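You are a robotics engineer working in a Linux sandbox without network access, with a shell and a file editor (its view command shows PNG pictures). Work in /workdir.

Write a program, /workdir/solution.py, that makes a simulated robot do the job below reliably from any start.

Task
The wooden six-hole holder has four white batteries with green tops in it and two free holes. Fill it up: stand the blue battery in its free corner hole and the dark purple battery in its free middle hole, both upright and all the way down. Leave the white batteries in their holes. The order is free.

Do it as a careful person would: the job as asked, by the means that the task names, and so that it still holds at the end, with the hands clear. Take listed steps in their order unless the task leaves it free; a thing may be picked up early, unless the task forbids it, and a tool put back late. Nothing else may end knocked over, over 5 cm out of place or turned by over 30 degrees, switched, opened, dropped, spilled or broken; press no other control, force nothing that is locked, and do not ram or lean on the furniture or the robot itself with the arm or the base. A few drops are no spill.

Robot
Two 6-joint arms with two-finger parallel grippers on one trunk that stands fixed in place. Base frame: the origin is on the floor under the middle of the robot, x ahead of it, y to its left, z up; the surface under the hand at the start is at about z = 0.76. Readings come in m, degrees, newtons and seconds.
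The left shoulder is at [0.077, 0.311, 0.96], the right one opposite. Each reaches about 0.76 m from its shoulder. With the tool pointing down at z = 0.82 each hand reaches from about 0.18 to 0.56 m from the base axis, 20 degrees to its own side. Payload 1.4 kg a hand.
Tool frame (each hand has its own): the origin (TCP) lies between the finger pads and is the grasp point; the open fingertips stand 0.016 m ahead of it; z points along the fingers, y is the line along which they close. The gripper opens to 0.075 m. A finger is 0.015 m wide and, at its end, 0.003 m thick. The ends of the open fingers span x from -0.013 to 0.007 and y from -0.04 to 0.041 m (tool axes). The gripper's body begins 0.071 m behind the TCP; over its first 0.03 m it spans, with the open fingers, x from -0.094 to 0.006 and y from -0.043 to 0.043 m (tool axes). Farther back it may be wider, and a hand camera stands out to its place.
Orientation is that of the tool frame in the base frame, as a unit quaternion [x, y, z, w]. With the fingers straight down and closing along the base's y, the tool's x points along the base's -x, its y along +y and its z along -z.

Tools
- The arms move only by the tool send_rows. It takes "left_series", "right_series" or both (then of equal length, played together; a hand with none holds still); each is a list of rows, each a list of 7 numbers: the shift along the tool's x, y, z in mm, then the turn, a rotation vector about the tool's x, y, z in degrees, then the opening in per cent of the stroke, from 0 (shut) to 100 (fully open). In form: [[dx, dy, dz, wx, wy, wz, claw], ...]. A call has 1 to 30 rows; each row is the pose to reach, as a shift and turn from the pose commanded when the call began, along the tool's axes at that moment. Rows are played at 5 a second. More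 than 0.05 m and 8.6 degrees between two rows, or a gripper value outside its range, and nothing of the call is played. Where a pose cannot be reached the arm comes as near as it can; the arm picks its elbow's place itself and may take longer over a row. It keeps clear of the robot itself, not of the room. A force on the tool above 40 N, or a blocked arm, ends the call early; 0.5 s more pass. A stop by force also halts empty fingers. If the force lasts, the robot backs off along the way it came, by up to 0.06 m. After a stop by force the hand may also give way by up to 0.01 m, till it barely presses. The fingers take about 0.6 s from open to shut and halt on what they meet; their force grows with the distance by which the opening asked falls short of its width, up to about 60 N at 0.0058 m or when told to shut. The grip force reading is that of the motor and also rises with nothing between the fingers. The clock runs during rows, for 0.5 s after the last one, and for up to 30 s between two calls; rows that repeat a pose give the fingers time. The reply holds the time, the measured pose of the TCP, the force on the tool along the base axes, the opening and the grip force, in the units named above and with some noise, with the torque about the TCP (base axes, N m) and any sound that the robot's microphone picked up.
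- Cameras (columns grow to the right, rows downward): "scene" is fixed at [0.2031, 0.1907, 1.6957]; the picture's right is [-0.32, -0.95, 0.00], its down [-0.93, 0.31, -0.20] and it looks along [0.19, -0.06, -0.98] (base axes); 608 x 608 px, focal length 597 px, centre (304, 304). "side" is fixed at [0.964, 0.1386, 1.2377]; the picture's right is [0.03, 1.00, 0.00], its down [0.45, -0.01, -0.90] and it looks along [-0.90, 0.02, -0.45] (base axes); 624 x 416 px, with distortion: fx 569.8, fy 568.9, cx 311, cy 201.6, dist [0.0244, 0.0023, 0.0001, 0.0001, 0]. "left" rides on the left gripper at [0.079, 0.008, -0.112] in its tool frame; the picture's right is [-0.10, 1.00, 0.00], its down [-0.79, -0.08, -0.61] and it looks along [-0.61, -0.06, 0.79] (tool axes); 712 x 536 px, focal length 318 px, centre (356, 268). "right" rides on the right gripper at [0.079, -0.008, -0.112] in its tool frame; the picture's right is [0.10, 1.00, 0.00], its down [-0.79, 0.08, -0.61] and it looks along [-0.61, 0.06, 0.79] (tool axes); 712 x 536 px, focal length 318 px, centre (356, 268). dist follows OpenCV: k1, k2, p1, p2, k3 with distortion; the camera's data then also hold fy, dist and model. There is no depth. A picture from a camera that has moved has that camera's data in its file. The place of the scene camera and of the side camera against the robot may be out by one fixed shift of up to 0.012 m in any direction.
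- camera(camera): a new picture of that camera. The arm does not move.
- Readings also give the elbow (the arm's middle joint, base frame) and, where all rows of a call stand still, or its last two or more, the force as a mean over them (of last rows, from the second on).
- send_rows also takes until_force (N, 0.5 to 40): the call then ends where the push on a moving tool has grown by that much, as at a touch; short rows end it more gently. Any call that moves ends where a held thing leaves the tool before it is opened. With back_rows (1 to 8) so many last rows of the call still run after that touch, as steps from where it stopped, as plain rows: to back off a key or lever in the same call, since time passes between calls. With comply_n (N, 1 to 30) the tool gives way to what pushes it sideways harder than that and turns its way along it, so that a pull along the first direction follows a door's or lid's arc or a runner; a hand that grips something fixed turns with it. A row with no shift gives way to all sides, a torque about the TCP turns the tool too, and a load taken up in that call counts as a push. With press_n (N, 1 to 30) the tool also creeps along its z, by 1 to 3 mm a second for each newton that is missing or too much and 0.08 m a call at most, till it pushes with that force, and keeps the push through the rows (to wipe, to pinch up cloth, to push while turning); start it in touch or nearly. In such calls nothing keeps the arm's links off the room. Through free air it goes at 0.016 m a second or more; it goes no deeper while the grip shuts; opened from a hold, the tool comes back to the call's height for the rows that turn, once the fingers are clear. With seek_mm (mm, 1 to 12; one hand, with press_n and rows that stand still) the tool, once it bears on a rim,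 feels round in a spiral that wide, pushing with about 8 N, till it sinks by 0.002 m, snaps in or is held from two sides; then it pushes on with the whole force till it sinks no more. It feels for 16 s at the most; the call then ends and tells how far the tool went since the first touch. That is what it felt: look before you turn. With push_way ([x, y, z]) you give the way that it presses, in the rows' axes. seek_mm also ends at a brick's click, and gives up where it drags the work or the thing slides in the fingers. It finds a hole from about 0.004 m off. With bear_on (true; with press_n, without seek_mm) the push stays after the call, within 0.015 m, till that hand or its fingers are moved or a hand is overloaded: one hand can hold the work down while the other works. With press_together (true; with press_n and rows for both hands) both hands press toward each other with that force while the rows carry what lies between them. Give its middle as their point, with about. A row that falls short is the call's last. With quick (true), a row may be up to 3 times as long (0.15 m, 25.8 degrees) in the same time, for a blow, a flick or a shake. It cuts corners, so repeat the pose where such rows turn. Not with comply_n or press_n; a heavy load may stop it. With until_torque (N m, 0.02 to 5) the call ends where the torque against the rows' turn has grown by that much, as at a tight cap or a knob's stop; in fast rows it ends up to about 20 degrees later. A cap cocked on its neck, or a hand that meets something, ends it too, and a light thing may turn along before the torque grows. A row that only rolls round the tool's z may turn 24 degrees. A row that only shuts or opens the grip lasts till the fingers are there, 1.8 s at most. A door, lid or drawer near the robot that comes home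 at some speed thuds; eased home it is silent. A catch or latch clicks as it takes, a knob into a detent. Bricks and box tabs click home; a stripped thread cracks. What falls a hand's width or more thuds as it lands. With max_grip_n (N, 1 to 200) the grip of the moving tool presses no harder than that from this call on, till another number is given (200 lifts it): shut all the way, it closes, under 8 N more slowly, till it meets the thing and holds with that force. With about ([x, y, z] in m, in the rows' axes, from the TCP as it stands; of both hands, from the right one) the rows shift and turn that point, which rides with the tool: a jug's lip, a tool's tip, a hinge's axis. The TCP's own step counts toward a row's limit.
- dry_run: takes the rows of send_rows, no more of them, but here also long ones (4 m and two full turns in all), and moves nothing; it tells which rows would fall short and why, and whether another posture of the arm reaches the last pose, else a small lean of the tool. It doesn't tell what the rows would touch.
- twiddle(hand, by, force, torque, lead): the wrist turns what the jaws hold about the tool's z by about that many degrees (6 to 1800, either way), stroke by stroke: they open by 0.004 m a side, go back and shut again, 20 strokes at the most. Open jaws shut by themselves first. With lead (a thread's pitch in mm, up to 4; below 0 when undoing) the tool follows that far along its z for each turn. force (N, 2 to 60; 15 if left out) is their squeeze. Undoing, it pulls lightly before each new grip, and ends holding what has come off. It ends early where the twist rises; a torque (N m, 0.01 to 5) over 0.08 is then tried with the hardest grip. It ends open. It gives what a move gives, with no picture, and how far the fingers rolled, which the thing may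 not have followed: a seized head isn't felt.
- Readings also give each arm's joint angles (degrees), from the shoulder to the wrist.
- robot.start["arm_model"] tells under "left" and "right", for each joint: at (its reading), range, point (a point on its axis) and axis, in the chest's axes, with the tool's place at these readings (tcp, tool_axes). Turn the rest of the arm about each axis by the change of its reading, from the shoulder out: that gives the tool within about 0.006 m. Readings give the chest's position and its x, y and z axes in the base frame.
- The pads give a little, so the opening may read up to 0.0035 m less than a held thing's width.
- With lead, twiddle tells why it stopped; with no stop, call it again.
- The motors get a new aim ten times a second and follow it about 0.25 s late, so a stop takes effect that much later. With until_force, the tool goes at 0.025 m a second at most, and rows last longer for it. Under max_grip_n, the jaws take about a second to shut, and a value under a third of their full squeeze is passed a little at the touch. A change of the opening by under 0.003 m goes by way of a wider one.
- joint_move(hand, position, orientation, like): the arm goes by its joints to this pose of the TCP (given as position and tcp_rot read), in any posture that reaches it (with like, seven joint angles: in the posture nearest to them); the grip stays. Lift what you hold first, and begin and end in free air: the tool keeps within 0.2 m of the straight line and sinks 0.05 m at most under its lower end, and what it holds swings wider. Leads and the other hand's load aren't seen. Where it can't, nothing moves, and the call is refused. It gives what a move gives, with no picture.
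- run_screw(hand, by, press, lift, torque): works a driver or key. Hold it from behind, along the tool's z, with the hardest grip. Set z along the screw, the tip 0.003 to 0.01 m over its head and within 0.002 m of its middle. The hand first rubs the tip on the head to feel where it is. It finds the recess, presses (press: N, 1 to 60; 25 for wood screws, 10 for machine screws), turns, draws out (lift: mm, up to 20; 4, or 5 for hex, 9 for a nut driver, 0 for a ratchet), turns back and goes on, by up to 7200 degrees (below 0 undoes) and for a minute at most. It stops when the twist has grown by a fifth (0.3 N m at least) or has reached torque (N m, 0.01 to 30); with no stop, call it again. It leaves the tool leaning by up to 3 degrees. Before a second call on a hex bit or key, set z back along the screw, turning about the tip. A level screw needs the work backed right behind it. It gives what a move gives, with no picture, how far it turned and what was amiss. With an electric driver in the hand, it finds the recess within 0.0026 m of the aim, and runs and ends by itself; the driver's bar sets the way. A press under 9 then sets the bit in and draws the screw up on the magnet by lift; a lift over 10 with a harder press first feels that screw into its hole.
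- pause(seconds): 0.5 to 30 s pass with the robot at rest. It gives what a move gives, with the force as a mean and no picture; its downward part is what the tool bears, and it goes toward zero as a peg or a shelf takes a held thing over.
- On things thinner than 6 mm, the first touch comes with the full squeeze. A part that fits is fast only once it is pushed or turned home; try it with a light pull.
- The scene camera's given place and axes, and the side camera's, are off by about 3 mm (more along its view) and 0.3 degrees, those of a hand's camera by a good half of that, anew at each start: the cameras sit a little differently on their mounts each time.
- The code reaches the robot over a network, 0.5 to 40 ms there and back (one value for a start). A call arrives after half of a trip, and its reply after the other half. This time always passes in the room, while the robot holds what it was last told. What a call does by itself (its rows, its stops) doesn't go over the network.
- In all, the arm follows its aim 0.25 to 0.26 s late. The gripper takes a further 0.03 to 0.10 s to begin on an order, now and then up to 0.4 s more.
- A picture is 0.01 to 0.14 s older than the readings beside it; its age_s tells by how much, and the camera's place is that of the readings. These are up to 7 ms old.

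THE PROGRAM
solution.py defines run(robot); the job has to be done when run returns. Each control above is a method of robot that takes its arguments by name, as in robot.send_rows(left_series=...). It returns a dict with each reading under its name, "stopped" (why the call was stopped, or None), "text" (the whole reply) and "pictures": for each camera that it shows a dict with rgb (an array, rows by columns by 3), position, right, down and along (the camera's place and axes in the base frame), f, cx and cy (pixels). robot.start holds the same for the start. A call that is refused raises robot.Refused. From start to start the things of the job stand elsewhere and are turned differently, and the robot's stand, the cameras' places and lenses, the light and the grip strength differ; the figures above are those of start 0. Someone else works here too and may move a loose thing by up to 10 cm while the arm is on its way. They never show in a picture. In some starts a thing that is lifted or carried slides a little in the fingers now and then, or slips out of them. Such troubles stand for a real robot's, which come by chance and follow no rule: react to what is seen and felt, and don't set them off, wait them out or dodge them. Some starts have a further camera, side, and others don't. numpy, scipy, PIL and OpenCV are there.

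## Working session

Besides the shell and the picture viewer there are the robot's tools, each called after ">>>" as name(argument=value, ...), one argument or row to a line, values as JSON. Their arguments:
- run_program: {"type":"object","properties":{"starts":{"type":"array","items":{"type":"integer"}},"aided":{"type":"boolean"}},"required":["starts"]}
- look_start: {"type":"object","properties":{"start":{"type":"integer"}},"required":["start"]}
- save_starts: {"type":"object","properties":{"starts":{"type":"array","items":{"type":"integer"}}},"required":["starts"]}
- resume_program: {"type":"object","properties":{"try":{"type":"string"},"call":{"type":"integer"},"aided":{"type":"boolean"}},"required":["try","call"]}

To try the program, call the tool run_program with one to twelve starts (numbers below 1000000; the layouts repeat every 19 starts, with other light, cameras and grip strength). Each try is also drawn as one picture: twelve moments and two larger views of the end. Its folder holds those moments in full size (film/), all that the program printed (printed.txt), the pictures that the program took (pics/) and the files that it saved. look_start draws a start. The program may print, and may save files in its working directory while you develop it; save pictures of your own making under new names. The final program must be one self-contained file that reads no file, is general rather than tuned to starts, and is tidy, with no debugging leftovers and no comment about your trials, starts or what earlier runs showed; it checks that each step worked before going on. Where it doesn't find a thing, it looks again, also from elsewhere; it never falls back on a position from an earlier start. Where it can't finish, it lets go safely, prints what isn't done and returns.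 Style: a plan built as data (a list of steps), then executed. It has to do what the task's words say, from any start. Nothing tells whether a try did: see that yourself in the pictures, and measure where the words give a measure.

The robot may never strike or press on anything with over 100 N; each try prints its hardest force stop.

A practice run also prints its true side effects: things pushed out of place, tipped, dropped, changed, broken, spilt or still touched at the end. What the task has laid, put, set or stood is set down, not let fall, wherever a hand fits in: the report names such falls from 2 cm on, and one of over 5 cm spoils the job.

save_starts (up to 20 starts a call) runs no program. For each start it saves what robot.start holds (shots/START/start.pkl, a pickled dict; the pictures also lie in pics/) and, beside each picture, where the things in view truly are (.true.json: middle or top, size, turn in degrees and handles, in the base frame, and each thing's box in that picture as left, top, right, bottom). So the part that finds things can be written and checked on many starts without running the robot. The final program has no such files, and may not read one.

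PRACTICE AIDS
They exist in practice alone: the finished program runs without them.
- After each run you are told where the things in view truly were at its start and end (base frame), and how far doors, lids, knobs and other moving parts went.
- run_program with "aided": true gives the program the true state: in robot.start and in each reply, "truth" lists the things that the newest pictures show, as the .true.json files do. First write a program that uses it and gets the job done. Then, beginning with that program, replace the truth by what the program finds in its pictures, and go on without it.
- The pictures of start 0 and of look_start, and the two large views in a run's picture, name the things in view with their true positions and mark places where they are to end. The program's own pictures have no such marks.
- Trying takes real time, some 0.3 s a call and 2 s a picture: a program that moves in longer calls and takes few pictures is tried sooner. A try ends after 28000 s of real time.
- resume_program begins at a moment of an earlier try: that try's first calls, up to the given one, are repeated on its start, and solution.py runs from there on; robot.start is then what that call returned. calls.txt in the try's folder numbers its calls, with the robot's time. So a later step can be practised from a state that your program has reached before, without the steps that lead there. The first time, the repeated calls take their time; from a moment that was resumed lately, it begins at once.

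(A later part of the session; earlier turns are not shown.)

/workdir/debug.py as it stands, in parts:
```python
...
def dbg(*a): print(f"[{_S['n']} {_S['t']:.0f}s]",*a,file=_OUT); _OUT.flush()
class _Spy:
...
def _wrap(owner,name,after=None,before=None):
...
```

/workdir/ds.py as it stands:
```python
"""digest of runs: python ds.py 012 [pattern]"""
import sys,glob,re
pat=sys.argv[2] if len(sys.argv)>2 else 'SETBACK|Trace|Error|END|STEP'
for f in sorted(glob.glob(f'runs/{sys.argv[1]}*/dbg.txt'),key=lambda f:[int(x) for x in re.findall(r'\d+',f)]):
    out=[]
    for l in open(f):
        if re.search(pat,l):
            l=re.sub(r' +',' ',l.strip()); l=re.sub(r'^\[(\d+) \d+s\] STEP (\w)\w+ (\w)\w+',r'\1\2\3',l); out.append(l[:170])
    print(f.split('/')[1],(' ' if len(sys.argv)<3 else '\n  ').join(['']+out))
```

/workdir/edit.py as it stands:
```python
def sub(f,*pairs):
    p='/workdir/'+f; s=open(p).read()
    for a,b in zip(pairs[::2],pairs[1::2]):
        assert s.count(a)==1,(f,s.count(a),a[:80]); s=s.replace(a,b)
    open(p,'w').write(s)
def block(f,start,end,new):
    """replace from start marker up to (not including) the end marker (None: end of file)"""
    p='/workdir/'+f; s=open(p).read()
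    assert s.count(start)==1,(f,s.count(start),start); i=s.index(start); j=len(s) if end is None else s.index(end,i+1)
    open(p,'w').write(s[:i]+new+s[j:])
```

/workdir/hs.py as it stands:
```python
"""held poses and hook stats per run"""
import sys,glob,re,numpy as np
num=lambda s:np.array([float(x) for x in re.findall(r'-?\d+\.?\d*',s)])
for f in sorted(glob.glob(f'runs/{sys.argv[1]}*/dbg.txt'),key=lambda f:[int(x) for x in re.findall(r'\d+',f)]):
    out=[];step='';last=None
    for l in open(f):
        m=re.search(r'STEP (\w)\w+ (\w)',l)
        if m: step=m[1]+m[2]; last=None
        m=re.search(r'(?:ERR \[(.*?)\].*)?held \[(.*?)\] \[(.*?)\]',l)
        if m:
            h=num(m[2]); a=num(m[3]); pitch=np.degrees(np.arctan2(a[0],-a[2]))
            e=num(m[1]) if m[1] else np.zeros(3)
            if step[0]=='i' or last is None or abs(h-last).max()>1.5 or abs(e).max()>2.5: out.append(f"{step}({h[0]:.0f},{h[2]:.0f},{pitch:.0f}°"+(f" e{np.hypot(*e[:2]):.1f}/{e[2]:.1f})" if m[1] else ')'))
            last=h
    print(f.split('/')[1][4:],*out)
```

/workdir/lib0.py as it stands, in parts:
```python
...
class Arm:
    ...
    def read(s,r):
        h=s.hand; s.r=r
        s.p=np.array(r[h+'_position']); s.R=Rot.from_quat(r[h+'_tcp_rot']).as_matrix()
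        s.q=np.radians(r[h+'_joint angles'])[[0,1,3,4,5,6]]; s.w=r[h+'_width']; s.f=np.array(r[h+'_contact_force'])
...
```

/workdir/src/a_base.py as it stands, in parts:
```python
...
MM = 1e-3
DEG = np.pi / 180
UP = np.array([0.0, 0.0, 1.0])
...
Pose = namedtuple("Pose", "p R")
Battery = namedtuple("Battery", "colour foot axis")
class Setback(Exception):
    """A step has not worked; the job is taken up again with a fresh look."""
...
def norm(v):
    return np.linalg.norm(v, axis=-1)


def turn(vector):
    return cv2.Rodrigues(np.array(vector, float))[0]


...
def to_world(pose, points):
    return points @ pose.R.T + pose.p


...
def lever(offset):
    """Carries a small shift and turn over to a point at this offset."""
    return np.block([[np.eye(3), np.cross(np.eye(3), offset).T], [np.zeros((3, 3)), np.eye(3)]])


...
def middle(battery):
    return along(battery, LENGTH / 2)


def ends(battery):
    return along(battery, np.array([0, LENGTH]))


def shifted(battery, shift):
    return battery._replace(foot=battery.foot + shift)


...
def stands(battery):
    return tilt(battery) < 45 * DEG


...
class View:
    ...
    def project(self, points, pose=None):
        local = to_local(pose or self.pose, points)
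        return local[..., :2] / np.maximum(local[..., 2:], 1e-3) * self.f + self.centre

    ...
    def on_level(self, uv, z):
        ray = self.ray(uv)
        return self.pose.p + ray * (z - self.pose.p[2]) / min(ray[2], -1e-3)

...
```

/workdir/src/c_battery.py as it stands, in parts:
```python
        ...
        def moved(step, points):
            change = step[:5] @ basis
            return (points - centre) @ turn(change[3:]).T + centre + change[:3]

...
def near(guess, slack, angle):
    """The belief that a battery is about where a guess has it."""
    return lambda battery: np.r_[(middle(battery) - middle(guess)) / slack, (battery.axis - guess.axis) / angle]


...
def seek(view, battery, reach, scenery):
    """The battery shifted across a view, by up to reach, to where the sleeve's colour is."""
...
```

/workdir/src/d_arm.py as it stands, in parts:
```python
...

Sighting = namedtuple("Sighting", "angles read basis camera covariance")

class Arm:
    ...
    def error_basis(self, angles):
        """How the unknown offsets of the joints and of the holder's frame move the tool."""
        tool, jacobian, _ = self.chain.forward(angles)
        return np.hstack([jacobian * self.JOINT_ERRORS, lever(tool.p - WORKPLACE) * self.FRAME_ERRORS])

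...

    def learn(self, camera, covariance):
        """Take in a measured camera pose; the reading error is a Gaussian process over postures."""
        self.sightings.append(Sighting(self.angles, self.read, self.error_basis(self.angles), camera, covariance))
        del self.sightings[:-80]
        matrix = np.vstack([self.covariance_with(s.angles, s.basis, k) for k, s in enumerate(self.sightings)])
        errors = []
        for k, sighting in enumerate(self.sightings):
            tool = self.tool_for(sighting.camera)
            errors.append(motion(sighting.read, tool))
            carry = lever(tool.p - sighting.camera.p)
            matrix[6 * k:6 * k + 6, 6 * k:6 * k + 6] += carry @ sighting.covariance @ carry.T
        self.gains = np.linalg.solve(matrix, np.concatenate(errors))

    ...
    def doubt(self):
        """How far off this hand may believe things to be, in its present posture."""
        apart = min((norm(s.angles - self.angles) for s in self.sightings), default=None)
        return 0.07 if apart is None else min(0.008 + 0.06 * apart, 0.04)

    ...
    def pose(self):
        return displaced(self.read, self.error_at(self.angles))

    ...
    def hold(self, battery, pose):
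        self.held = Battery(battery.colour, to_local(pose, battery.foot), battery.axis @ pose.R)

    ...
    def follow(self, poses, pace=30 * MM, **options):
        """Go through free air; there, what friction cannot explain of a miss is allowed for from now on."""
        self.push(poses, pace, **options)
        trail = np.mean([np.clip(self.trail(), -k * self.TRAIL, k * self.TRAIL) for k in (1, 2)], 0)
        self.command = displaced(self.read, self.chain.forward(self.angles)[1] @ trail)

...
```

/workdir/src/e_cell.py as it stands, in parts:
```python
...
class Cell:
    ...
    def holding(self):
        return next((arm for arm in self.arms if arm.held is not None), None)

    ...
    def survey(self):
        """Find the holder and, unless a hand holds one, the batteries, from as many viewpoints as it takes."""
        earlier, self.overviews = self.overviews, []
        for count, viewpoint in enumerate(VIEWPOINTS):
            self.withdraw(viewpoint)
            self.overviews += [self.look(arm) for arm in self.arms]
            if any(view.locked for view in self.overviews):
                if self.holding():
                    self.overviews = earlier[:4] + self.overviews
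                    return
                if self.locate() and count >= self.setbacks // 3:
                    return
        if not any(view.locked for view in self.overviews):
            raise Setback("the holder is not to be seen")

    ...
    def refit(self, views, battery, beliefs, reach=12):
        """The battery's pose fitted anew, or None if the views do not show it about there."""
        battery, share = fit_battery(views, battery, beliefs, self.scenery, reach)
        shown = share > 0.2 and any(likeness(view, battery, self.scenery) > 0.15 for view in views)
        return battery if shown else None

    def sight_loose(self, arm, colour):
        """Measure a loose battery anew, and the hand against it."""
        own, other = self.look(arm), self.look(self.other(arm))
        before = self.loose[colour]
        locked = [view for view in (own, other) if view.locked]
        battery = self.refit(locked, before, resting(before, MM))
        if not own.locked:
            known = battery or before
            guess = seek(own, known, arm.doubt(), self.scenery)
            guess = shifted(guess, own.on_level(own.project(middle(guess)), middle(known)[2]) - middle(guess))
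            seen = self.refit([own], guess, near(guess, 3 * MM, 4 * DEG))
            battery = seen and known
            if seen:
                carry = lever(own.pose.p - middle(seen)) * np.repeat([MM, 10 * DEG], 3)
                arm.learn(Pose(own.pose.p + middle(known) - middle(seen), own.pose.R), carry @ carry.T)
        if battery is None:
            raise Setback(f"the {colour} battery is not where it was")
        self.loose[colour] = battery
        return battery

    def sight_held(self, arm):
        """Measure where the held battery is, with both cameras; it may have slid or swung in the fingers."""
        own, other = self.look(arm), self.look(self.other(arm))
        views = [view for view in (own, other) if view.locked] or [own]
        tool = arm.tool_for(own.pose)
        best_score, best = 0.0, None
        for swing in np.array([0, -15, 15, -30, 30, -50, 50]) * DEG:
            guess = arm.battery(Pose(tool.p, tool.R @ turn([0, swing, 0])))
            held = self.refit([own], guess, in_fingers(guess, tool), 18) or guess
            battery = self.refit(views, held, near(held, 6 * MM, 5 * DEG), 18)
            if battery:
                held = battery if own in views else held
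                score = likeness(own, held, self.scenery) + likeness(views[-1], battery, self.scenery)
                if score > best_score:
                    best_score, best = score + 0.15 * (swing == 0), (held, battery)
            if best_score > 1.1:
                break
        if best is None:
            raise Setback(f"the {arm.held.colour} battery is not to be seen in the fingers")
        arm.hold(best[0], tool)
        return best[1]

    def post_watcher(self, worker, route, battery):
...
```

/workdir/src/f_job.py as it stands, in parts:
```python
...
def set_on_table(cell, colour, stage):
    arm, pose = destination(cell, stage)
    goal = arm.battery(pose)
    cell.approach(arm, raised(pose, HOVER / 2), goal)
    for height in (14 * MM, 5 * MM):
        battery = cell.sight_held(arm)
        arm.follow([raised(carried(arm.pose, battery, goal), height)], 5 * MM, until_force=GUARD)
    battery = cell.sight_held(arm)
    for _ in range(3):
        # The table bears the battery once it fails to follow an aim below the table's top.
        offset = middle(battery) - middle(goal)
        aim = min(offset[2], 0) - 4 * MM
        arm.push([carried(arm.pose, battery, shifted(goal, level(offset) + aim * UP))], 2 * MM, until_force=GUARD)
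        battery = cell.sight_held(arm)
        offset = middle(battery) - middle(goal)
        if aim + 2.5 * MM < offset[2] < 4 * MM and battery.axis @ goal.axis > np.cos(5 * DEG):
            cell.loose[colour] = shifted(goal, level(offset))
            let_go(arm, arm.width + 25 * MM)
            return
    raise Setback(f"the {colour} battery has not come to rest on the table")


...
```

```bash
cd /workdir; python - <<'E'
from edit import *
sub('src/d_arm.py','''"angles read basis camera covariance")''','''"angles read basis camera covariance lasting")''',
'''    def learn(self, camera, covariance):
        """Take in a measured camera pose; the reading error is a Gaussian process over postures."""
        self.sightings.append(Sighting(self.angles, self.read, self.error_basis(self.angles), camera, covariance))
        del self.sightings[:-80]
''','''    def learn(self, camera, covariance, lasting=True):
        """Take in a measured camera pose; the reading error is a Gaussian process over postures."""
        self.sightings = [s for s in self.sightings[-80:] if s.lasting]
        self.sightings.append(Sighting(self.angles, self.read, self.error_basis(self.angles),
                                       camera, covariance, lasting))
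''')
sub('src/e_cell.py','''            known = battery or before
            guess = seek(own, known, arm.doubt(), self.scenery)
            guess = shifted(guess, own.on_level(own.project(middle(guess)), middle(known)[2]) - middle(guess))
            seen = self.refit([own], guess, near(guess, 3 * MM, 4 * DEG))
            battery = seen and known
            if seen:
                carry = lever(own.pose.p - middle(seen)) * np.repeat([MM, 10 * DEG], 3)
                arm.learn(Pose(own.pose.p + middle(known) - middle(seen), own.pose.R), carry @ carry.T)
''','''            # A small shift in this view is the hand's error; a large one means that the battery has moved.
            known, reach = battery or before, ((18 if battery else 10) + 2 * self.setbacks) * MM
            guess = seek(own, known, arm.doubt(), self.scenery)
            guess = shifted(guess, own.on_level(own.project(middle(guess)), middle(known)[2]) - middle(guess))
            seen = self.refit([own], guess, near(guess, 3 * MM, 4 * DEG))
            battery = known if seen and misfit(seen, known) < reach else None
            if battery:
                carry = lever(own.pose.p - middle(seen)) * np.repeat([MM, 10 * DEG], 3)
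                camera = Pose(own.pose.p + middle(known) - middle(seen), own.pose.R)
                arm.learn(camera, carry @ carry.T, lasting=False)
''',
'''        arm.hold(best[0], tool)
        return best[1]
''','''        slide = misfit(best[0], arm.battery(tool))
        arm.hold(best[0], tool)
        if slide > 8 * MM:
            raise Setback(f"the {arm.held.colour} battery has slid in the fingers")
        return best[1]
''',
'''                    self.overviews = earlier[:4] + self.overviews
''','''                    self.overviews = earlier[:4] + self.overviews
                    self.sight_held(self.holding())
''',
'''"""Find the holder and, unless a hand holds one, the batteries, from as many viewpoints as it takes."""''',
'''"""Find the holder, and the held battery or else both, from as many viewpoints as it takes."""''')
sub('src/a_base.py','''def shifted(battery, shift):''','''def misfit(battery, other):
    return norm(ends(battery) - ends(other)).max()


def shifted(battery, shift):''')
sub('src/f_job.py','''    for _ in range(3):
        # The table bears''','''    for leeway in (4 * MM, 8 * MM, 10 * MM):
        # The table bears''','offset[2] < 4 * MM and','offset[2] < leeway and')
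E
cat > inject.py <<'E'
# ================= fault injection (never part of the final file)
_I={'step':None,'carry':False,'todo':None,'rng':None}
_SC=SCENARIOS
_old_get=_Spy.__getattr__
def _get(s,n):
    f=_old_get(s,n)
    if _I['todo'] is None:
        seed=int(abs(s.start['pictures']['left']['f']*1e3+s.start['pictures']['scene']['position'][0]*1e6))
        _I['rng']=np.random.default_rng(seed); _I['todo']=_SC(_I['rng']); dbg('INJECT plan',_I['todo'])
    def g(**k):
        c=_S['cell']; arm=c and c.holding()
        if n=='send_rows' and arm and _I['carry'] and arm.hand+'_series' in k:
            _I['carry']=False
            for item in _I['todo']:
                if item[0]=='drop' and item[1:3]==(arm.held.colour,_I['step']):
                    _I['todo'].remove(item); dbg('INJECT',item)
                    key=arm.hand+'_series'; rows=k[key]; m=max(1,min(len(rows),int(item[3]*len(rows))))
                    rows=rows[:min(m,22)]; last=rows[-1][:6]
                    rep=f(**{key:rows+[last+[40.]]*3+[last+[0.]]*4})
                    rep=dict(rep,stopped='injected: the held thing left the tool')
                    return rep
        return f(**k)
    return g
_Spy.__getattr__=_get
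_wrap(Cell,'post_watcher',lambda r,c,*a:_I.update(carry=True))
for _n in ('pick_up','set_on_table','insert'):
    _wrap(globals(),_n,None,lambda c,col,st,_n=_n:_I.update(step=_n,carry=False,colour=col,put=st.put.__name__))
STAGES=[s._replace(put=globals()[s.put.__name__]) for s in STAGES]
def _b_open(arm,opening):
    if opening==0:
        for item in _I['todo']:
            if item[0]=='slide' and item[1:3]==(_I['colour'],_I['put']):
                _I['todo'].remove(item); dbg('INJECT',item)
                held,arm.held=arm.held,None; b=Battery(held.colour,to_world(arm.pose,held.foot),arm.pose.R@held.axis)
                arm.follow([Pose(arm.pose.p+item[3]*MM*b.axis+(0 if stands(b) else 1.5*MM*UP),arm.pose.R@turn([0,item[4]*DEG,0]))],5*MM); arm.held=held
                break
_wrap(Arm,'set_opening',None,_b_open)
E
cat > inj.sh <<'E'
#!/bin/bash
# ./inj.sh 'lambda r: [...]'
cd /workdir; python - "$1" <<'P'
import sys
open('/tmp/inj.py','w').write(open('inject.py').read().replace('SCENARIOS',sys.argv[1]))
P
./build.sh /tmp/inj.py
E
chmod +x inj.sh; ./inj.sh "lambda r:[('drop','purple','insert',round(r.uniform(.3,.85),2)),('drop','blue',['set_on_table','insert'][r.integers(2)],round(r.uniform(.3,.85),2))]"; python hs.py 017 | cut -c1-260 | head -30
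```

```text
1735 solution.py
start4 ip(12,46,-15° e0.2/0.2) sb(30,30,-58° e0.3/-0.3) ib(12,47,-14° e0.6/-0.6)
start11 ip(11,46,-14° e0.5/0.3) sb(29,29,-58° e0.7/0.1) ib(12,45,-15° e0.6/-0.2)
start15 ip(0,48,1° e0.6/0.5) sb(39,12,-89° e18.9/4.8) sb(31,37,-58° e6.4/5.8) sb(31,37,-55° e6.6/6.3) sb(32,35,-57° e5.6/5.6) sb(33,34,-58° e5.5/6.1) sb(33,33,-60° e5.9/4.5) sb(34,32,-59° e5.9/4.8) sb(33,33,-58° e7.0/7.9) sb(34,32,-58° e6.7/7.5) sb(34,32,-58° 
start16 ip(14,48,-14° e1.0/0.0) sb(29,31,-55° e0.2/0.5) sb(31,32,-54° e2.2/-1.3) ib(0,46,0° e0.5/-0.1)
start17 ip(-0,47,1° e0.2/0.2) sb(29,29,-60° e0.9/1.1) ib(11,46,-15° e0.1/-0.3)
start18 ip(0,48,-1° e0.4/0.2) sb(29,28,-61° e0.7/-0.1) ib(11,47,-15° e0.4/-0.6)
start19 ip(11,46,-14° e0.8/-0.3) sb(29,31,-59° e3.2/1.8) sb(29,31,-61° e2.6/2.3) ib(14,48,-15° e0.8/-0.7)
```

>>> run_program(
  starts=[20,21,22,23],
  aided=true,
)

```text
start 20: the program ran to its end; ended at 1049 s after 387 calls; force stops 0; side effects: none; picture: runs/018_start20/film.png
truly, at the start (base frame, m): zinc carbon battery middle [0.41, 0.075, 0.767], turned -180.0 degrees; wooden battery holder front left hole top [0.338, -0.085, 0.763], turned 90.0 degrees; alkaline battery middle [0.404, -0.121, 0.785], turned -148.0 degrees; wooden battery holder front middle hole top [0.338, -0.055, 0.763], turned 90.0 degrees; square wooden frame middle [0.326, 0.123, 0.761], turned 90.0 degrees; rechargeable battery middle [0.308, -0.025, 0.788], turned 90.0 degrees; rechargeable battery middle [0.338, -0.025, 0.788], turned 90.0 degrees; rechargeable battery middle [0.308, -0.085, 0.788], turned 90.0 degrees; rechargeable battery middle [0.308, -0.055, 0.788], turned 90.0 degrees; wooden battery holder middle [0.323, -0.055, 0.775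], turned 90.0 degrees; paper label middle [0.483, -0.226, 0.76], turned 90.0 degrees; first label right end middle [0.483, -0.204, 0.76], turned to -0.0 degrees (shut -150.0, open 150.0); first label left end middle [0.483, -0.248, 0.76], turned to -0.0 degrees (shut -150.0, open 150.0); fourth label left end middle [0.523, 0.106, 0.76], turned to -0.0 degrees (shut -150.0, open 150.0); paper label middle [0.523, 0.128, 0.76], turned 90.0 degrees; fourth label right end middle [0.523, 0.151, 0.76], turned to -0.0 degrees (shut -150.0, open 150.0)
truly, at the end (base frame, m): zinc carbon battery middle [0.407, 0.051, 0.767], turned 106.0 degrees; wooden battery holder front left hole top [0.337, -0.085, 0.763], turned 90.0 degrees; alkaline battery middle [0.338, -0.056, 0.788], turned 171.0 degrees; wooden battery holder front middle hole top [0.337, -0.055, 0.763], turned 90.0 degrees; motor rig first spring contact middle [0.396, 0.342, 0.775], slid to -0.0 (shut 0.0, open 0.004); motor rig second spring contact middle [0.344, 0.372, 0.775], slid to -0.0 (shut 0.0, open 0.004); propeller middle [0.342, 0.44, 0.826], turned to -0.0 degrees (shut 0.0, open 360.0); torch head middle [0.56, 0.25, 0.821], turned 90.0 degrees; motor test rig middle [0.36, 0.4, 0.801], turned 90.0 degrees; motor switch middle [0.395, 0.433, 0.795], turned to -0.0 degrees (shut 0.0, open 34.0); first label left end middle [0.483, -0.248, 0.76], turned to -0.0 degrees (shut -150.0, open 150.0); paper label middle [0.483, -0.226, 0.76], turned 90.0 degrees; first label right end middle [0.483, -0.204, 0.76], turned to -0.0 degrees (shut -150.0, open 150.0); rechargeable battery middle [0.307, -0.085, 0.788], turned 90.0 degrees; square wooden frame middle [0.326, 0.123, 0.761], turned 90.0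 degrees; pocket torch middle [0.56, 0.25, 0.785], turned 90.0 degrees
truly, parts that move: first label right end turns from -150 (shut) to 150 (open) degrees: -0 at the start, -0 to -0 on the way, -0 at the end; first label left end turns from -150 (shut) to 150 (open) degrees: -0 at the start, -0 to -0 on the way, -0 at the end; fourth label left end turns from -150 (shut) to 150 (open) degrees: -0 at the start, -0 to -0 on the way, -0 at the end; fourth label right end turns from -150 (shut) to 150 (open) degrees: -0 at the start, -0 to -0 on the way, -0 at the end; motor rig first spring contact slides from 0 (shut) to 4 (open) mm: -0 at the start, -0 to -0 on the way, -0 at the end; motor rig second spring contact slides from 0 (shut) to 4 (open) mm: -0 at the start, -0 to -0 on the way, -0 at the end; second label left end turns from -150 (shut) to 150 (open) degrees: -0 at the start, -0 to -0 on the way, -0 at the end; propeller turns from 0 (shut) to 360 (open) degrees: -0 at the start, -0 to -0 on the way, -0 at the end
Setback: the purple battery is not in the fingers.
Setback: the blue battery is not in the fingers.
Setback: the right arm has stopped (it cannot get there).
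Setback: the right arm has stopped (it cannot get there).
Setback: the right arm has stopped (it cannot get there).
Setback: the left arm has stopped (it cannot get there).
Setback: the left arm has stopped (it cannot get there).
Setback: the left arm has stopped (it cannot get there).
Setback: the left arm has stopped (it cannot get there).
Setback: the left arm has stopped (it cannot get there).
Setback: the left arm has stopped (it cannot get there).
Setback: the left arm has stopped (it cannot get there).
Setback: the left arm has stopped (it cannot get there).
Setback: the left arm has stopped (it cannot get there).
Setback: the left arm has stopped (it cannot get there).
Setback: the left arm has stopped (it cannot get there).
Setback: the left arm has stopped (it cannot get there).
Setback: the left arm has stopped (it cannot get there).
Setback: the left arm has stopped (it cannot get there).
Done: the purple battery is down in the middle hole.
Not done: the blue battery is not down in the corner hole.

start 21: the program ran to its end; ended at 540 s after 251 calls; force stops 0; side effects: none; picture: runs/018_start21/film.png
truly, at the start (base frame, m): zinc carbon battery middle [0.41, 0.075, 0.767], turned -180.0 degrees; wooden battery holder front left hole top [0.338, -0.085, 0.763], turned 90.0 degrees; alkaline battery middle [0.406, -0.063, 0.785], turned -121.0 degrees; wooden battery holder front middle hole top [0.338, -0.055, 0.763], turned 90.0 degrees; rechargeable battery middle [0.308, -0.085, 0.788], turned 90.0 degrees; rechargeable battery middle [0.308, -0.055, 0.788], turned 90.0 degrees; square wooden frame middle [0.326, 0.123, 0.761], turned 90.0 degrees; wooden battery holder middle [0.323, -0.055, 0.775], turned 90.0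 degrees; rechargeable battery middle [0.308, -0.025, 0.788], turned 90.0 degrees; rechargeable battery middle [0.338, -0.025, 0.788], turned 90.0 degrees; first label right end middle [0.483, -0.203, 0.76], turned to -0.0 degrees (shut -150.0, open 150.0); paper label middle [0.483, -0.226, 0.76], turned 90.0 degrees; first label left end middle [0.483, -0.248, 0.76], turned to -0.0 degrees (shut -150.0, open 150.0); fourth label left end middle [0.523, 0.106, 0.76], turned to -0.0 degrees (shut -150.0, open 150.0); paper label middle [0.523, 0.128, 0.76], turned 90.0 degrees; second label left end middle [0.526, -0.132, 0.76], turned to -0.0 degrees (shut -150.0, open 150.0)
truly, at the end (base frame, m): zinc carbon battery middle [0.337, -0.086, 0.788], turned -134.0 degrees; wooden battery holder front left hole top [0.337, -0.086, 0.763], turned 90.0 degrees; alkaline battery middle [0.337, -0.056, 0.788], turned 147.0 degrees; wooden battery holder front middle hole top [0.337, -0.056, 0.763], turned 90.0 degrees; rechargeable battery middle [0.307, -0.085, 0.788], turned 90.0 degrees; square wooden frame middle [0.326, 0.123, 0.761], turned 90.0 degrees; rechargeable battery middle [0.307, -0.055, 0.788], turned 90.0 degrees; rechargeable battery middle [0.308, -0.025, 0.788], turned 90.0 degrees; wooden battery holder middle [0.322, -0.055, 0.775], turned 90.0 degrees; rechargeable battery middle [0.338, -0.025, 0.788], turned 90.0 degrees; motor rig second spring contact middle [0.344, 0.372, 0.775], slid to -0.0 (shut 0.0, open 0.004); first label right end middle [0.483, -0.203, 0.76], turned to -0.0 degrees (shut -150.0, open 150.0); paper label middle [0.483, -0.226, 0.76], turned 90.0 degrees; first label left end middle [0.483, -0.248, 0.76], turned to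 -0.0 degrees (shut -150.0, open 150.0); fourth label right end middle [0.523, 0.151, 0.76], turned to -0.0 degrees (shut -150.0, open 150.0); paper label middle [0.523, 0.128, 0.76], turned 90.0 degrees
truly, parts that move: first label right end turns from -150 (shut) to 150 (open) degrees: -0 at the start, -0 to -0 on the way, -0 at the end; first label left end turns from -150 (shut) to 150 (open) degrees: -0 at the start, -0 to -0 on the way, -0 at the end; fourth label left end turns from -150 (shut) to 150 (open) degrees: -0 at the start, -0 to -0 on the way, -0 at the end; second label left end turns from -150 (shut) to 150 (open) degrees: -0 at the start, -0 to -0 on the way, -0 at the end; fourth label right end turns from -150 (shut) to 150 (open) degrees: -0 at the start, -0 to -0 on the way, -0 at the end; third label right end turns from -150 (shut) to 150 (open) degrees: -0 at the start, -0 to -0 on the way, -0 at the end; motor rig first spring contact slides from 0 (shut) to 4 (open) mm: -0 at the start, -0 to -0 on the way, -0 at the end; motor rig second spring contact slides from 0 (shut) to 4 (open) mm: -0 at the start, -0 to -0 on the way, -0 at the end
Setback: the purple battery is not in the fingers.
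Setback: the blue battery is not in the fingers.
Setback: the left arm has stopped (it cannot get there).
Setback: the left arm has stopped (it cannot get there).
Setback: the left arm has stopped (it cannot get there).
Setback: the left arm has stopped (it cannot get there).
Setback: the left arm has stopped (it cannot get there).
Done: the purple battery is down in the middle hole.
Done: the blue battery is down in the corner hole.

start 22: the program ran to its end; ended at 359 s after 207 calls; force stops 0; side effects: none; picture: runs/018_start22/film.png
truly, at the start (base frame, m): zinc carbon battery middle [0.41, 0.075, 0.767], turned -180.0 degrees; wooden battery holder front left hole top [0.338, -0.085, 0.763], turned 90.0 degrees; alkaline battery middle [0.428, -0.154, 0.785], turned 150.0 degrees; wooden battery holder front middle hole top [0.338, -0.055, 0.763], turned 90.0 degrees; propeller middle [0.342, 0.44, 0.826], turned to -0.0 degrees (shut 0.0, open 360.0); motor switch middle [0.395, 0.433, 0.795], turned to -0.0 degrees (shut 0.0, open 34.0); motor rig second spring contact middle [0.344, 0.372, 0.775], slid to -0.0 (shut 0.0, open 0.004); motor test rig middle [0.36, 0.4, 0.801], turned 90.0 degrees; rechargeable battery middle [0.308, -0.085, 0.788], turned 90.0 degrees; rechargeable battery middle [0.308, -0.055, 0.788], turned 90.0 degrees; wooden battery holder middle [0.323, -0.055, 0.775], turned 90.0 degrees; rechargeable battery middle [0.338, -0.025, 0.788], turned 90.0 degrees; rechargeable battery middle [0.308, -0.025, 0.788], turned 90.0 degrees; first label right end middle [0.483, -0.204, 0.76], turned to -0.0 degrees (shut -150.0, open 150.0); paper label middle [0.483, -0.226, 0.76], turned 90.0 degrees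; first label left end middle [0.483, -0.248, 0.76], turned to -0.0 degrees (shut -150.0, open 150.0)
truly, at the end (base frame, m): zinc carbon battery middle [0.335, -0.086, 0.788], turned 82.0 degrees; wooden battery holder front left hole top [0.336, -0.085, 0.763], turned 89.0 degrees; alkaline battery middle [0.336, -0.055, 0.788], turned 120.0 degrees; wooden battery holder front middle hole top [0.337, -0.055, 0.763], turned 89.0 degrees; rechargeable battery middle [0.306, -0.085, 0.788], turned 89.0 degrees; rechargeable battery middle [0.307, -0.055, 0.788], turned 89.0 degrees; square wooden frame middle [0.326, 0.123, 0.761], turned 90.0 degrees; rechargeable battery middle [0.307, -0.025, 0.788], turned 89.0 degrees; wooden battery holder middle [0.322, -0.055, 0.775], turned 89.0 degrees; rechargeable battery middle [0.337, -0.025, 0.788], turned 89.0 degrees; first label right end middle [0.483, -0.204, 0.76], turned to -0.0 degrees (shut -150.0, open 150.0); paper label middle [0.483, -0.226, 0.76], turned 90.0 degrees; motor rig second spring contact middle [0.344, 0.372, 0.775], slid to -0.0 (shut 0.0, open 0.004); first label left end middle [0.483, -0.248, 0.76], turned to -0.0 degrees (shut -150.0, open 150.0); fourth label right end middle [0.523, 0.151, 0.76], turned to -0.0 degrees (shut -150.0, open 150.0); second label left end middle [0.526, -0.132, 0.76], turned to -0.0 degrees (shut -150.0, open 150.0)
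truly, parts that move: propeller turns from 0 (shut) to 360 (open) degrees: -0 at the start, -0 to -0 on the way, -0 at the end; motor switch turns from 0 (shut) to 34 (open) degrees: -0 at the start, -0 to -0 on the way, -0 at the end; motor rig second spring contact slides from 0 (shut) to 4 (open) mm: -0 at the start, -0 to -0 on the way, -0 at the end; first label right end turns from -150 (shut) to 150 (open) degrees: -0 at the start, -0 to -0 on the way, -0 at the end; first label left end turns from -150 (shut) to 150 (open) degrees: -0 at the start, -0 to -0 on the way, -0 at the end; second label left end turns from -150 (shut) to 150 (open) degrees: -0 at the start, -0 to -0 on the way, -0 at the end; second label right end turns from -150 (shut) to 150 (open) degrees: -0 at the start, -0 to -0 on the way, -0 at the end; fourth label left end turns from -150 (shut) to 150 (open) degrees: -0 at the start, -0 to -0 on the way, -0 at the end
Setback: the purple battery is not in the fingers.
Setback: the blue battery is not where it was.
Setback: the blue battery is not in the fingers.
Setback: the holder is out of sight.
Done: the purple battery is down in the middle hole.
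Done: the blue battery is down in the corner hole.

start 23: the program ran to its end; ended at 415 s after 241 calls; force stops 0; side effects: none; picture: runs/018_start23/film.png
truly, at the start (base frame, m): zinc carbon battery middle [0.41, 0.075, 0.767], turned -180.0 degrees; wooden battery holder front left hole top [0.338, -0.085, 0.763], turned 90.0 degrees; alkaline battery middle [0.439, -0.009, 0.785], turned 77.0 degrees; wooden battery holder front middle hole top [0.338, -0.055, 0.763], turned 90.0 degrees; rechargeable battery middle [0.308, -0.085, 0.788], turned 90.0 degrees; rechargeable battery middle [0.308, -0.055, 0.788], turned 90.0 degrees; square wooden frame middle [0.326, 0.123, 0.761], turned 90.0 degrees; rechargeable battery middle [0.308, -0.025, 0.788], turned 90.0 degrees; rechargeable battery middle [0.338, -0.025, 0.788], turned 90.0 degrees; wooden battery holder middle [0.323, -0.055, 0.775], turned 90.0 degrees; first label right end middle [0.483, -0.204, 0.76], turned to -0.0 degrees (shut -150.0, open 150.0); paper label middle [0.483, -0.226, 0.76], turned 90.0 degrees; fourth label left end middle [0.523, 0.106, 0.76], turned to -0.0 degrees (shut -150.0, open 150.0); paper label middle [0.523, 0.128, 0.76], turned 90.0 degrees; fourth label right end middle [0.523, 0.151, 0.76], turned to -0.0 degrees (shut -150.0, open 150.0); first label left end middle [0.483, -0.248, 0.76], turned to -0.0 degrees (shut -150.0, open 150.0)
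truly, at the end (base frame, m): zinc carbon battery middle [0.334, -0.081, 0.788], turned -138.0 degrees; wooden battery holder front left hole top [0.334, -0.081, 0.763], turned 89.0 degrees; alkaline battery middle [0.334, -0.051, 0.788], turned -68.0 degrees; wooden battery holder front middle hole top [0.335, -0.051, 0.763], turned 89.0 degrees; rechargeable battery middle [0.304, -0.081, 0.788], turned 89.0 degrees; rechargeable battery middle [0.336, -0.021, 0.788], turned 88.0 degrees; rechargeable battery middle [0.305, -0.05, 0.788], turned 89.0 degrees; rechargeable battery middle [0.305, -0.02, 0.788], turned 89.0 degrees; wooden battery holder middle [0.32, -0.051, 0.775], turned 89.0 degrees; square wooden frame middle [0.328, 0.124, 0.761], turned 87.0 degrees; long wooden template middle [0.503, -0.049, 0.761], turned 90.0 degrees; second label right end middle [0.526, -0.088, 0.76], turned to -0.0 degrees (shut -150.0, open 150.0); paper label middle [0.526, -0.11, 0.76], turned 90.0 degrees; paper label middle [0.523, 0.128, 0.76], turned 90.0 degrees; fourth label right end middle [0.523, 0.151, 0.76], turned to -0.0 degrees (shut -150.0, open 150.0); fourth label left end middle [0.523, 0.106, 0.76], turned to -0.0 degrees (shut -150.0, open 150.0)
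truly, parts that move: first label right end turns from -150 (shut) to 150 (open) degrees: -0 at the start, -0 to -0 on the way, -0 at the end; fourth label left end turns from -150 (shut) to 150 (open) degrees: -0 at the start, -0 to -0 on the way, -0 at the end; fourth label right end turns from -150 (shut) to 150 (open) degrees: -0 at the start, -0 to -0 on the way, -0 at the end; first label left end turns from -150 (shut) to 150 (open) degrees: -0 at the start, -0 to -0 on the way, -0 at the end; third label right end turns from -150 (shut) to 150 (open) degrees: -0 at the start, -0 to -0 on the way, -0 at the end; motor rig first spring contact slides from 0 (shut) to 4 (open) mm: -0 at the start, -0 to -0 on the way, -0 at the end; motor rig second spring contact slides from 0 (shut) to 4 (open) mm: -0 at the start, -0 to -0 on the way, -0 at the end; propeller turns from 0 (shut) to 360 (open) degrees: -0 at the start, -0 to -0 on the way, -0 at the end
Setback: the purple battery is not in the fingers.
Setback: the blue battery is not in the fingers.
Done: the purple battery is down in the middle hole.
Done: the blue battery is down in the corner hole.
```

```bash
cd /workdir; python ds.py 018 'INJECT \(|SETBACK|SURVEY|Trace|Error|STEP lay|STEP put' | sed 's/(array.*float64([^)]*)//' | cut -c1-200
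```

```text
018_start20 
  [4 7s] SURVEY , {}) ['purple foot [ 419.1 -133.6 760.1] axis [ 0.1 -0.2 57.3] ERR [-0.1 -0.1 0.1] truetilt 0', 'blue foot [4
  [21 36s] INJECT ('drop', 'purple', 'insert', 0.52)
  [22 39s] SETBACK the purple battery is not in the fingers
  [27 48s] SURVEY , {}) ['purple foot [380.2 -93.9 767.1] axis [57.3 -2.1 -0.2] ERR [1.1 0.1 0.1] truetilt 90', 'blue foot [42
  [45 82s] INJECT ('drop', 'blue', 'set_on_table', 0.73)
  [46 88s] SETBACK the blue battery is not in the fingers
  [51 101s] SURVEY , {}) ['purple foot [380.1 -93.8 767.1] axis [57.2 -2.4 -0.2] ERR [1. 0.1 0. ] truetilt 90', 'blue foot [39
  65lp
  [85 150s] SETBACK the right arm has stopped (it cannot get there)
  [86 150s] SETBACK the right arm has stopped (it cannot get there)
  [90 157s] SETBACK the right arm has stopped (it cannot get there)
  [91 160s] SETBACK the left arm has stopped (it cannot get there)
  [93 160s] SURVEY , {}) ['purple foot [416.5 -88.3 767. ] axis [18.7 54.2 0.1] ERR [0.4 0.7 0.1] truetilt 90', 'blue foot [39
  [94 171s] SETBACK the right arm has stopped (it cannot get there)
  [95 171s] SETBACK the right arm has stopped (it cannot get there)
  [99 178s] SETBACK the right arm has stopped (it cannot get there)
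  [100 181s] SETBACK the left arm has stopped (it cannot get there)
  [102 181s] SURVEY , {}) ['purple foot [416.6 -88.2 767.1] axis [18.6 54.2 -0.1] ERR [0.4 0.8 0.1] truetilt 90', 'blue foot [
  [103 191s] SETBACK the right arm has stopped (it cannot get there)
  [104 192s] SETBACK the right arm has stopped (it cannot get there)
  [108 198s] SETBACK the right arm has stopped (it cannot get there)
  [109 201s] SETBACK the left arm has stopped (it cannot get there)
  [111 201s] SURVEY , {}) ['purple foot [416.6 -88.1 767. ] axis [18.6 54.2 -0.2] ERR [ 0.5 0.9 -0.1] truetilt 90', 'blue foot
  [182 321s] SURVEY , {1: 'purple'}) ['blue foot [393.3 31.6 767.4] axis [54.6 17.4 -0.9] ERR [-1.1 0.7 0. ] truetilt 90']
  [184 334s] SETBACK the left arm has stopped (it cannot get there)
  [188 345s] SURVEY , {1: 'purple'}) ['blue foot [393.7 31.7 767.6] axis [54.6 17.5 -0.9] ERR [-0.7 0.8 0.2] truetilt 90']
  [190 358s] SETBACK the left arm has stopped (it cannot get there)
  [194 369s] SURVEY , {1: 'purple'}) ['blue foot [393.5 31.7 767.7] axis [54.5 17.6 -0.9] ERR [-0.9 0.9 0.3] truetilt 90']
  [196 382s] SETBACK the left arm has stopped (it cannot get there)
  [204 401s] SURVEY , {1: 'purple'}) ['blue foot [393.2 31.4 767.5] axis [54.7 16.9 -0.9] ERR [-1.1 0.2 0.1] truetilt 90']
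  [206 414s] SETBACK the left arm has stopped (it cannot get there)
  [214 430s] SURVEY , {1: 'purple'}) ['blue foot [393.1 31.4 767.5] axis [54.7 17. -0.8] ERR [-1.2 0.3 0.2] truetilt 90']
  [216 447s] SETBACK the left arm has stopped (it cannot get there)
  [224 465s] SURVEY , {1: 'purple'}) ['blue foot [393.1 31.6 767.4] axis [54.8 16.8 -0.8] ERR [-1.2 0.4 0. ] truetilt 90']
  [226 481s] SETBACK the left arm has stopped (it cannot get there)
  [238 508s] SURVEY , {1: 'purple'}) ['blue foot [393.4 31.4 767.2] axis [54.7 17.1 -0.6] ERR [-1. 0.3 -0.1] truetilt 90']
  [240 524s] SETBACK the left arm has stopped (it cannot get there)
  [252 553s] SURVEY , {1: 'purple'}) ['blue foot [393.4 31.6 767.1] axis [54.7 17. -0.7] ERR [-1. 0.5 -0.2] truetilt 90']
  [254 572s] SETBACK the left arm has stopped (it cannot get there)
  [266 601s] SURVEY , {1: 'purple'}) ['blue foot [393.4 31.5 767.2] axis [54.7 16.9 -0.7] ERR [-1. 0.4 -0.1] truetilt 90']
  [268 619s] SETBACK the left arm has stopped (it cannot get there)
  [284 659s] SURVEY , {1: 'purple'}) ['blue foot [393.4 31.4 767.2] axis [54.8 16.8 -0.8] ERR [-0.9 0.3 -0.1] truetilt 90']
  [287 683s] SETBACK the left arm has stopped (it cannot get there)
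  [303 730s] SURVEY , {1: 'purple'}) ['blue foot [393.5 31.4 767.2] axis [54.7 17.1 -0.8] ERR [-0.9 0.3 -0.1] truetilt 90']
  [305 753s] SETBACK the left arm has stopped (it cannot get there)
  [321 797s] SURVEY , {1: 'purple'}) ['blue foot [393.4 31.4 767.4] axis [54.7 17. -0.9] ERR [-0.9 0.3 -0. ] truetilt 90']
  [323 816s] SETBACK the left arm has stopped (it cannot get there)
  [343 873s] SURVEY , {1: 'purple'}) ['blue foot [393.6 31.6 766.8] axis [54.7 17. 0.4] ERR [-0.7 0.5 -0. ] truetilt 90']
  [345 900s] SETBACK the left arm has stopped (it cannot get there)
  [365 962s] SURVEY , {1: 'purple'}) ['blue foot [393.6 31.6 766.8] axis [54.7 17. 0.5] ERR [-0.7 0.5 -0. ] truetilt 90']
  [367 990s] SETBACK the left arm has stopped (it cannot get there)
  [387 1049s] SURVEY , {1: 'purple'}) ['blue foot [393.5 31.6 766.5] axis [54.7 17.1 1.1] ERR [-0.8 0.5 0. ] truetilt 90']
018_start21 
  [8 17s] SURVEY , {}) ['purple foot [417.1 -46.8 760.2] axis [-0. 0.1 57.3] ERR [-0.1 -0.4 0.2] truetilt 0', 'blue foot [417.
  [26 53s] INJECT ('drop', 'purple', 'insert', 0.43)
  [27 56s] SETBACK the purple battery is not in the fingers
  [32 67s] SURVEY , {}) ['purple foot [392.8 -34.9 766.8] axis [19. 54.1 0.1] ERR [-0.1 -0.5 -0.1] truetilt 90', 'blue foot [4
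  [100 183s] SURVEY , {1: 'purple'}) ['blue foot [417.3 68.3 767.4] axis [-1.9 57.3 -0. ] ERR [-1.6 1.5 0.4] truetilt 90']
  [116 218s] INJECT ('drop', 'blue', 'set_on_table', 0.5)
  [117 223s] SETBACK the blue battery is not in the fingers
  [122 235s] SURVEY , {1: 'purple'}) ['blue foot [387.2 51.6 767.5] axis [43.9 36.8 0.1] ERR [-1.4 1.3 0.5] truetilt 90']
  [124 250s] SETBACK the left arm has stopped (it cannot get there)
  [128 260s] SURVEY , {1: 'purple'}) ['blue foot [387.3 51.4 767.9] axis [43.4 37.4 -0.3] ERR [-1.6 1.3 0.8] truetilt 90']
  [130 275s] SETBACK the left arm has stopped (it cannot get there)
  [138 295s] SURVEY , {1: 'purple'}) ['blue foot [387.6 51.3 767.3] axis [43.8 36.9 0. ] ERR [-1.1 1. 0.3] truetilt 90']
  [140 310s] SETBACK the left arm has stopped (it cannot get there)
  [148 327s] SURVEY , {1: 'purple'}) ['blue foot [387.7 51.2 767.3] axis [43.7 37.1 -0.2] ERR [-1. 1. 0.3] truetilt 90']
  [150 339s] SETBACK the left arm has stopped (it cannot get there)
  [158 354s] SURVEY , {1: 'purple'}) ['blue foot [387.6 51.3 767.1] axis [43.9 36.8 0.2] ERR [-1. 1. 0.2] truetilt 90']
  [160 367s] SETBACK the left arm has stopped (it cannot get there)
  [172 394s] SURVEY , {1: 'purple'}) ['blue foot [387.8 51.4 767. ] axis [44. 36.7 -0.2] ERR [-0.8 1. -0.1] truetilt 90']
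  [251 540s] SURVEY , {1: 'purple', 0: 'blue'}) []
018_start22 
  [4 7s] SURVEY , {}) ['purple foot [ 415.6 -158.1 760.3] axis [ 0.3 -0.2 57.3] ERR [-0.4 0. 0.3] truetilt 0', 'blue foot [40
  [21 40s] INJECT ('drop', 'purple', 'insert', 0.78)
  [22 44s] SETBACK the purple battery is not in the fingers
  [27 54s] SURVEY , {}) ['purple foot [338.6 -63. 790.9] axis [-0.2 -0.1 57.3] ERR [-0.8 -0.5 -0.1] truetilt 0', 'blue foot [
  [64 109s] SURVEY , {1: 'purple'}) ['blue foot [404.9 47. 767.2] axis [ 1.5 57.3 0.3] ERR [-0.3 0.7 0.3] truetilt 90']
  [69 126s] SETBACK the blue battery is not where it was
  [74 140s] SURVEY , {1: 'purple'}) ['blue foot [428.5 -38.6 767.1] axis [ 0.5 57.3 0.2] ERR [-0.3 0.9 0.2] truetilt 90']
  [90 169s] INJECT ('drop', 'blue', 'set_on_table', 0.72)
  [91 176s] SETBACK the blue battery is not in the fingers
  [96 188s] SURVEY , {1: 'purple'}) ['blue foot [377.3 -24.5 767.6] axis [55.9 12.6 -0.7] ERR [-1.1 0.6 0.3] truetilt 90']
  110lb
  [178 318s] SETBACK the holder is out of sight
  [184 322s] SURVEY , {1: 'purple'}) []
  [207 359s] SURVEY , {1: 'purple', 0: 'blue'}) []
018_start23 
  [4 7s] SURVEY , {}) ['purple foot [437. -35.3 760.3] axis [-0.1 -0.1 57.3] ERR [0. 0. 0.3] truetilt 0', 'blue foot [409.3 2
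  [21 42s] INJECT ('drop', 'purple', 'insert', 0.49)
  [22 46s] SETBACK the purple battery is not in the fingers
  [27 54s] SURVEY , {}) ['purple foot [454.3 -60.1 767. ] axis [ 2.3 -57.2 -0.5] ERR [ 1.1 -0.4 -0.2] truetilt 90', 'blue foo
  [49 97s] INJECT ('drop', 'blue', 'set_on_table', 0.38)
  [50 102s] SETBACK the blue battery is not in the fingers
  [60 126s] SURVEY , {}) ['purple foot [454.4 -60.3 767.1] axis [ 2.2 -57.3 -0.6] ERR [ 1.2 -0.6 -0.2] truetilt 90', 'blue fo
  [131 244s] SURVEY , {0: 'blue'}) ['purple foot [455. -60.6 766.9] axis [ 2.5 -57.2 -0.5] ERR [ 0.9 0.1 -0.3] truetilt 90']
  [202 354s] SURVEY , {1: 'purple'}) ['blue foot [ 340. -114.2 768. ] axis [-12.3 9.8 55.1] ERR [-0.1 -1.2 4. ] truetilt 0']
  [241 414s] SURVEY , {1: 'purple', 0: 'blue'}) []
```

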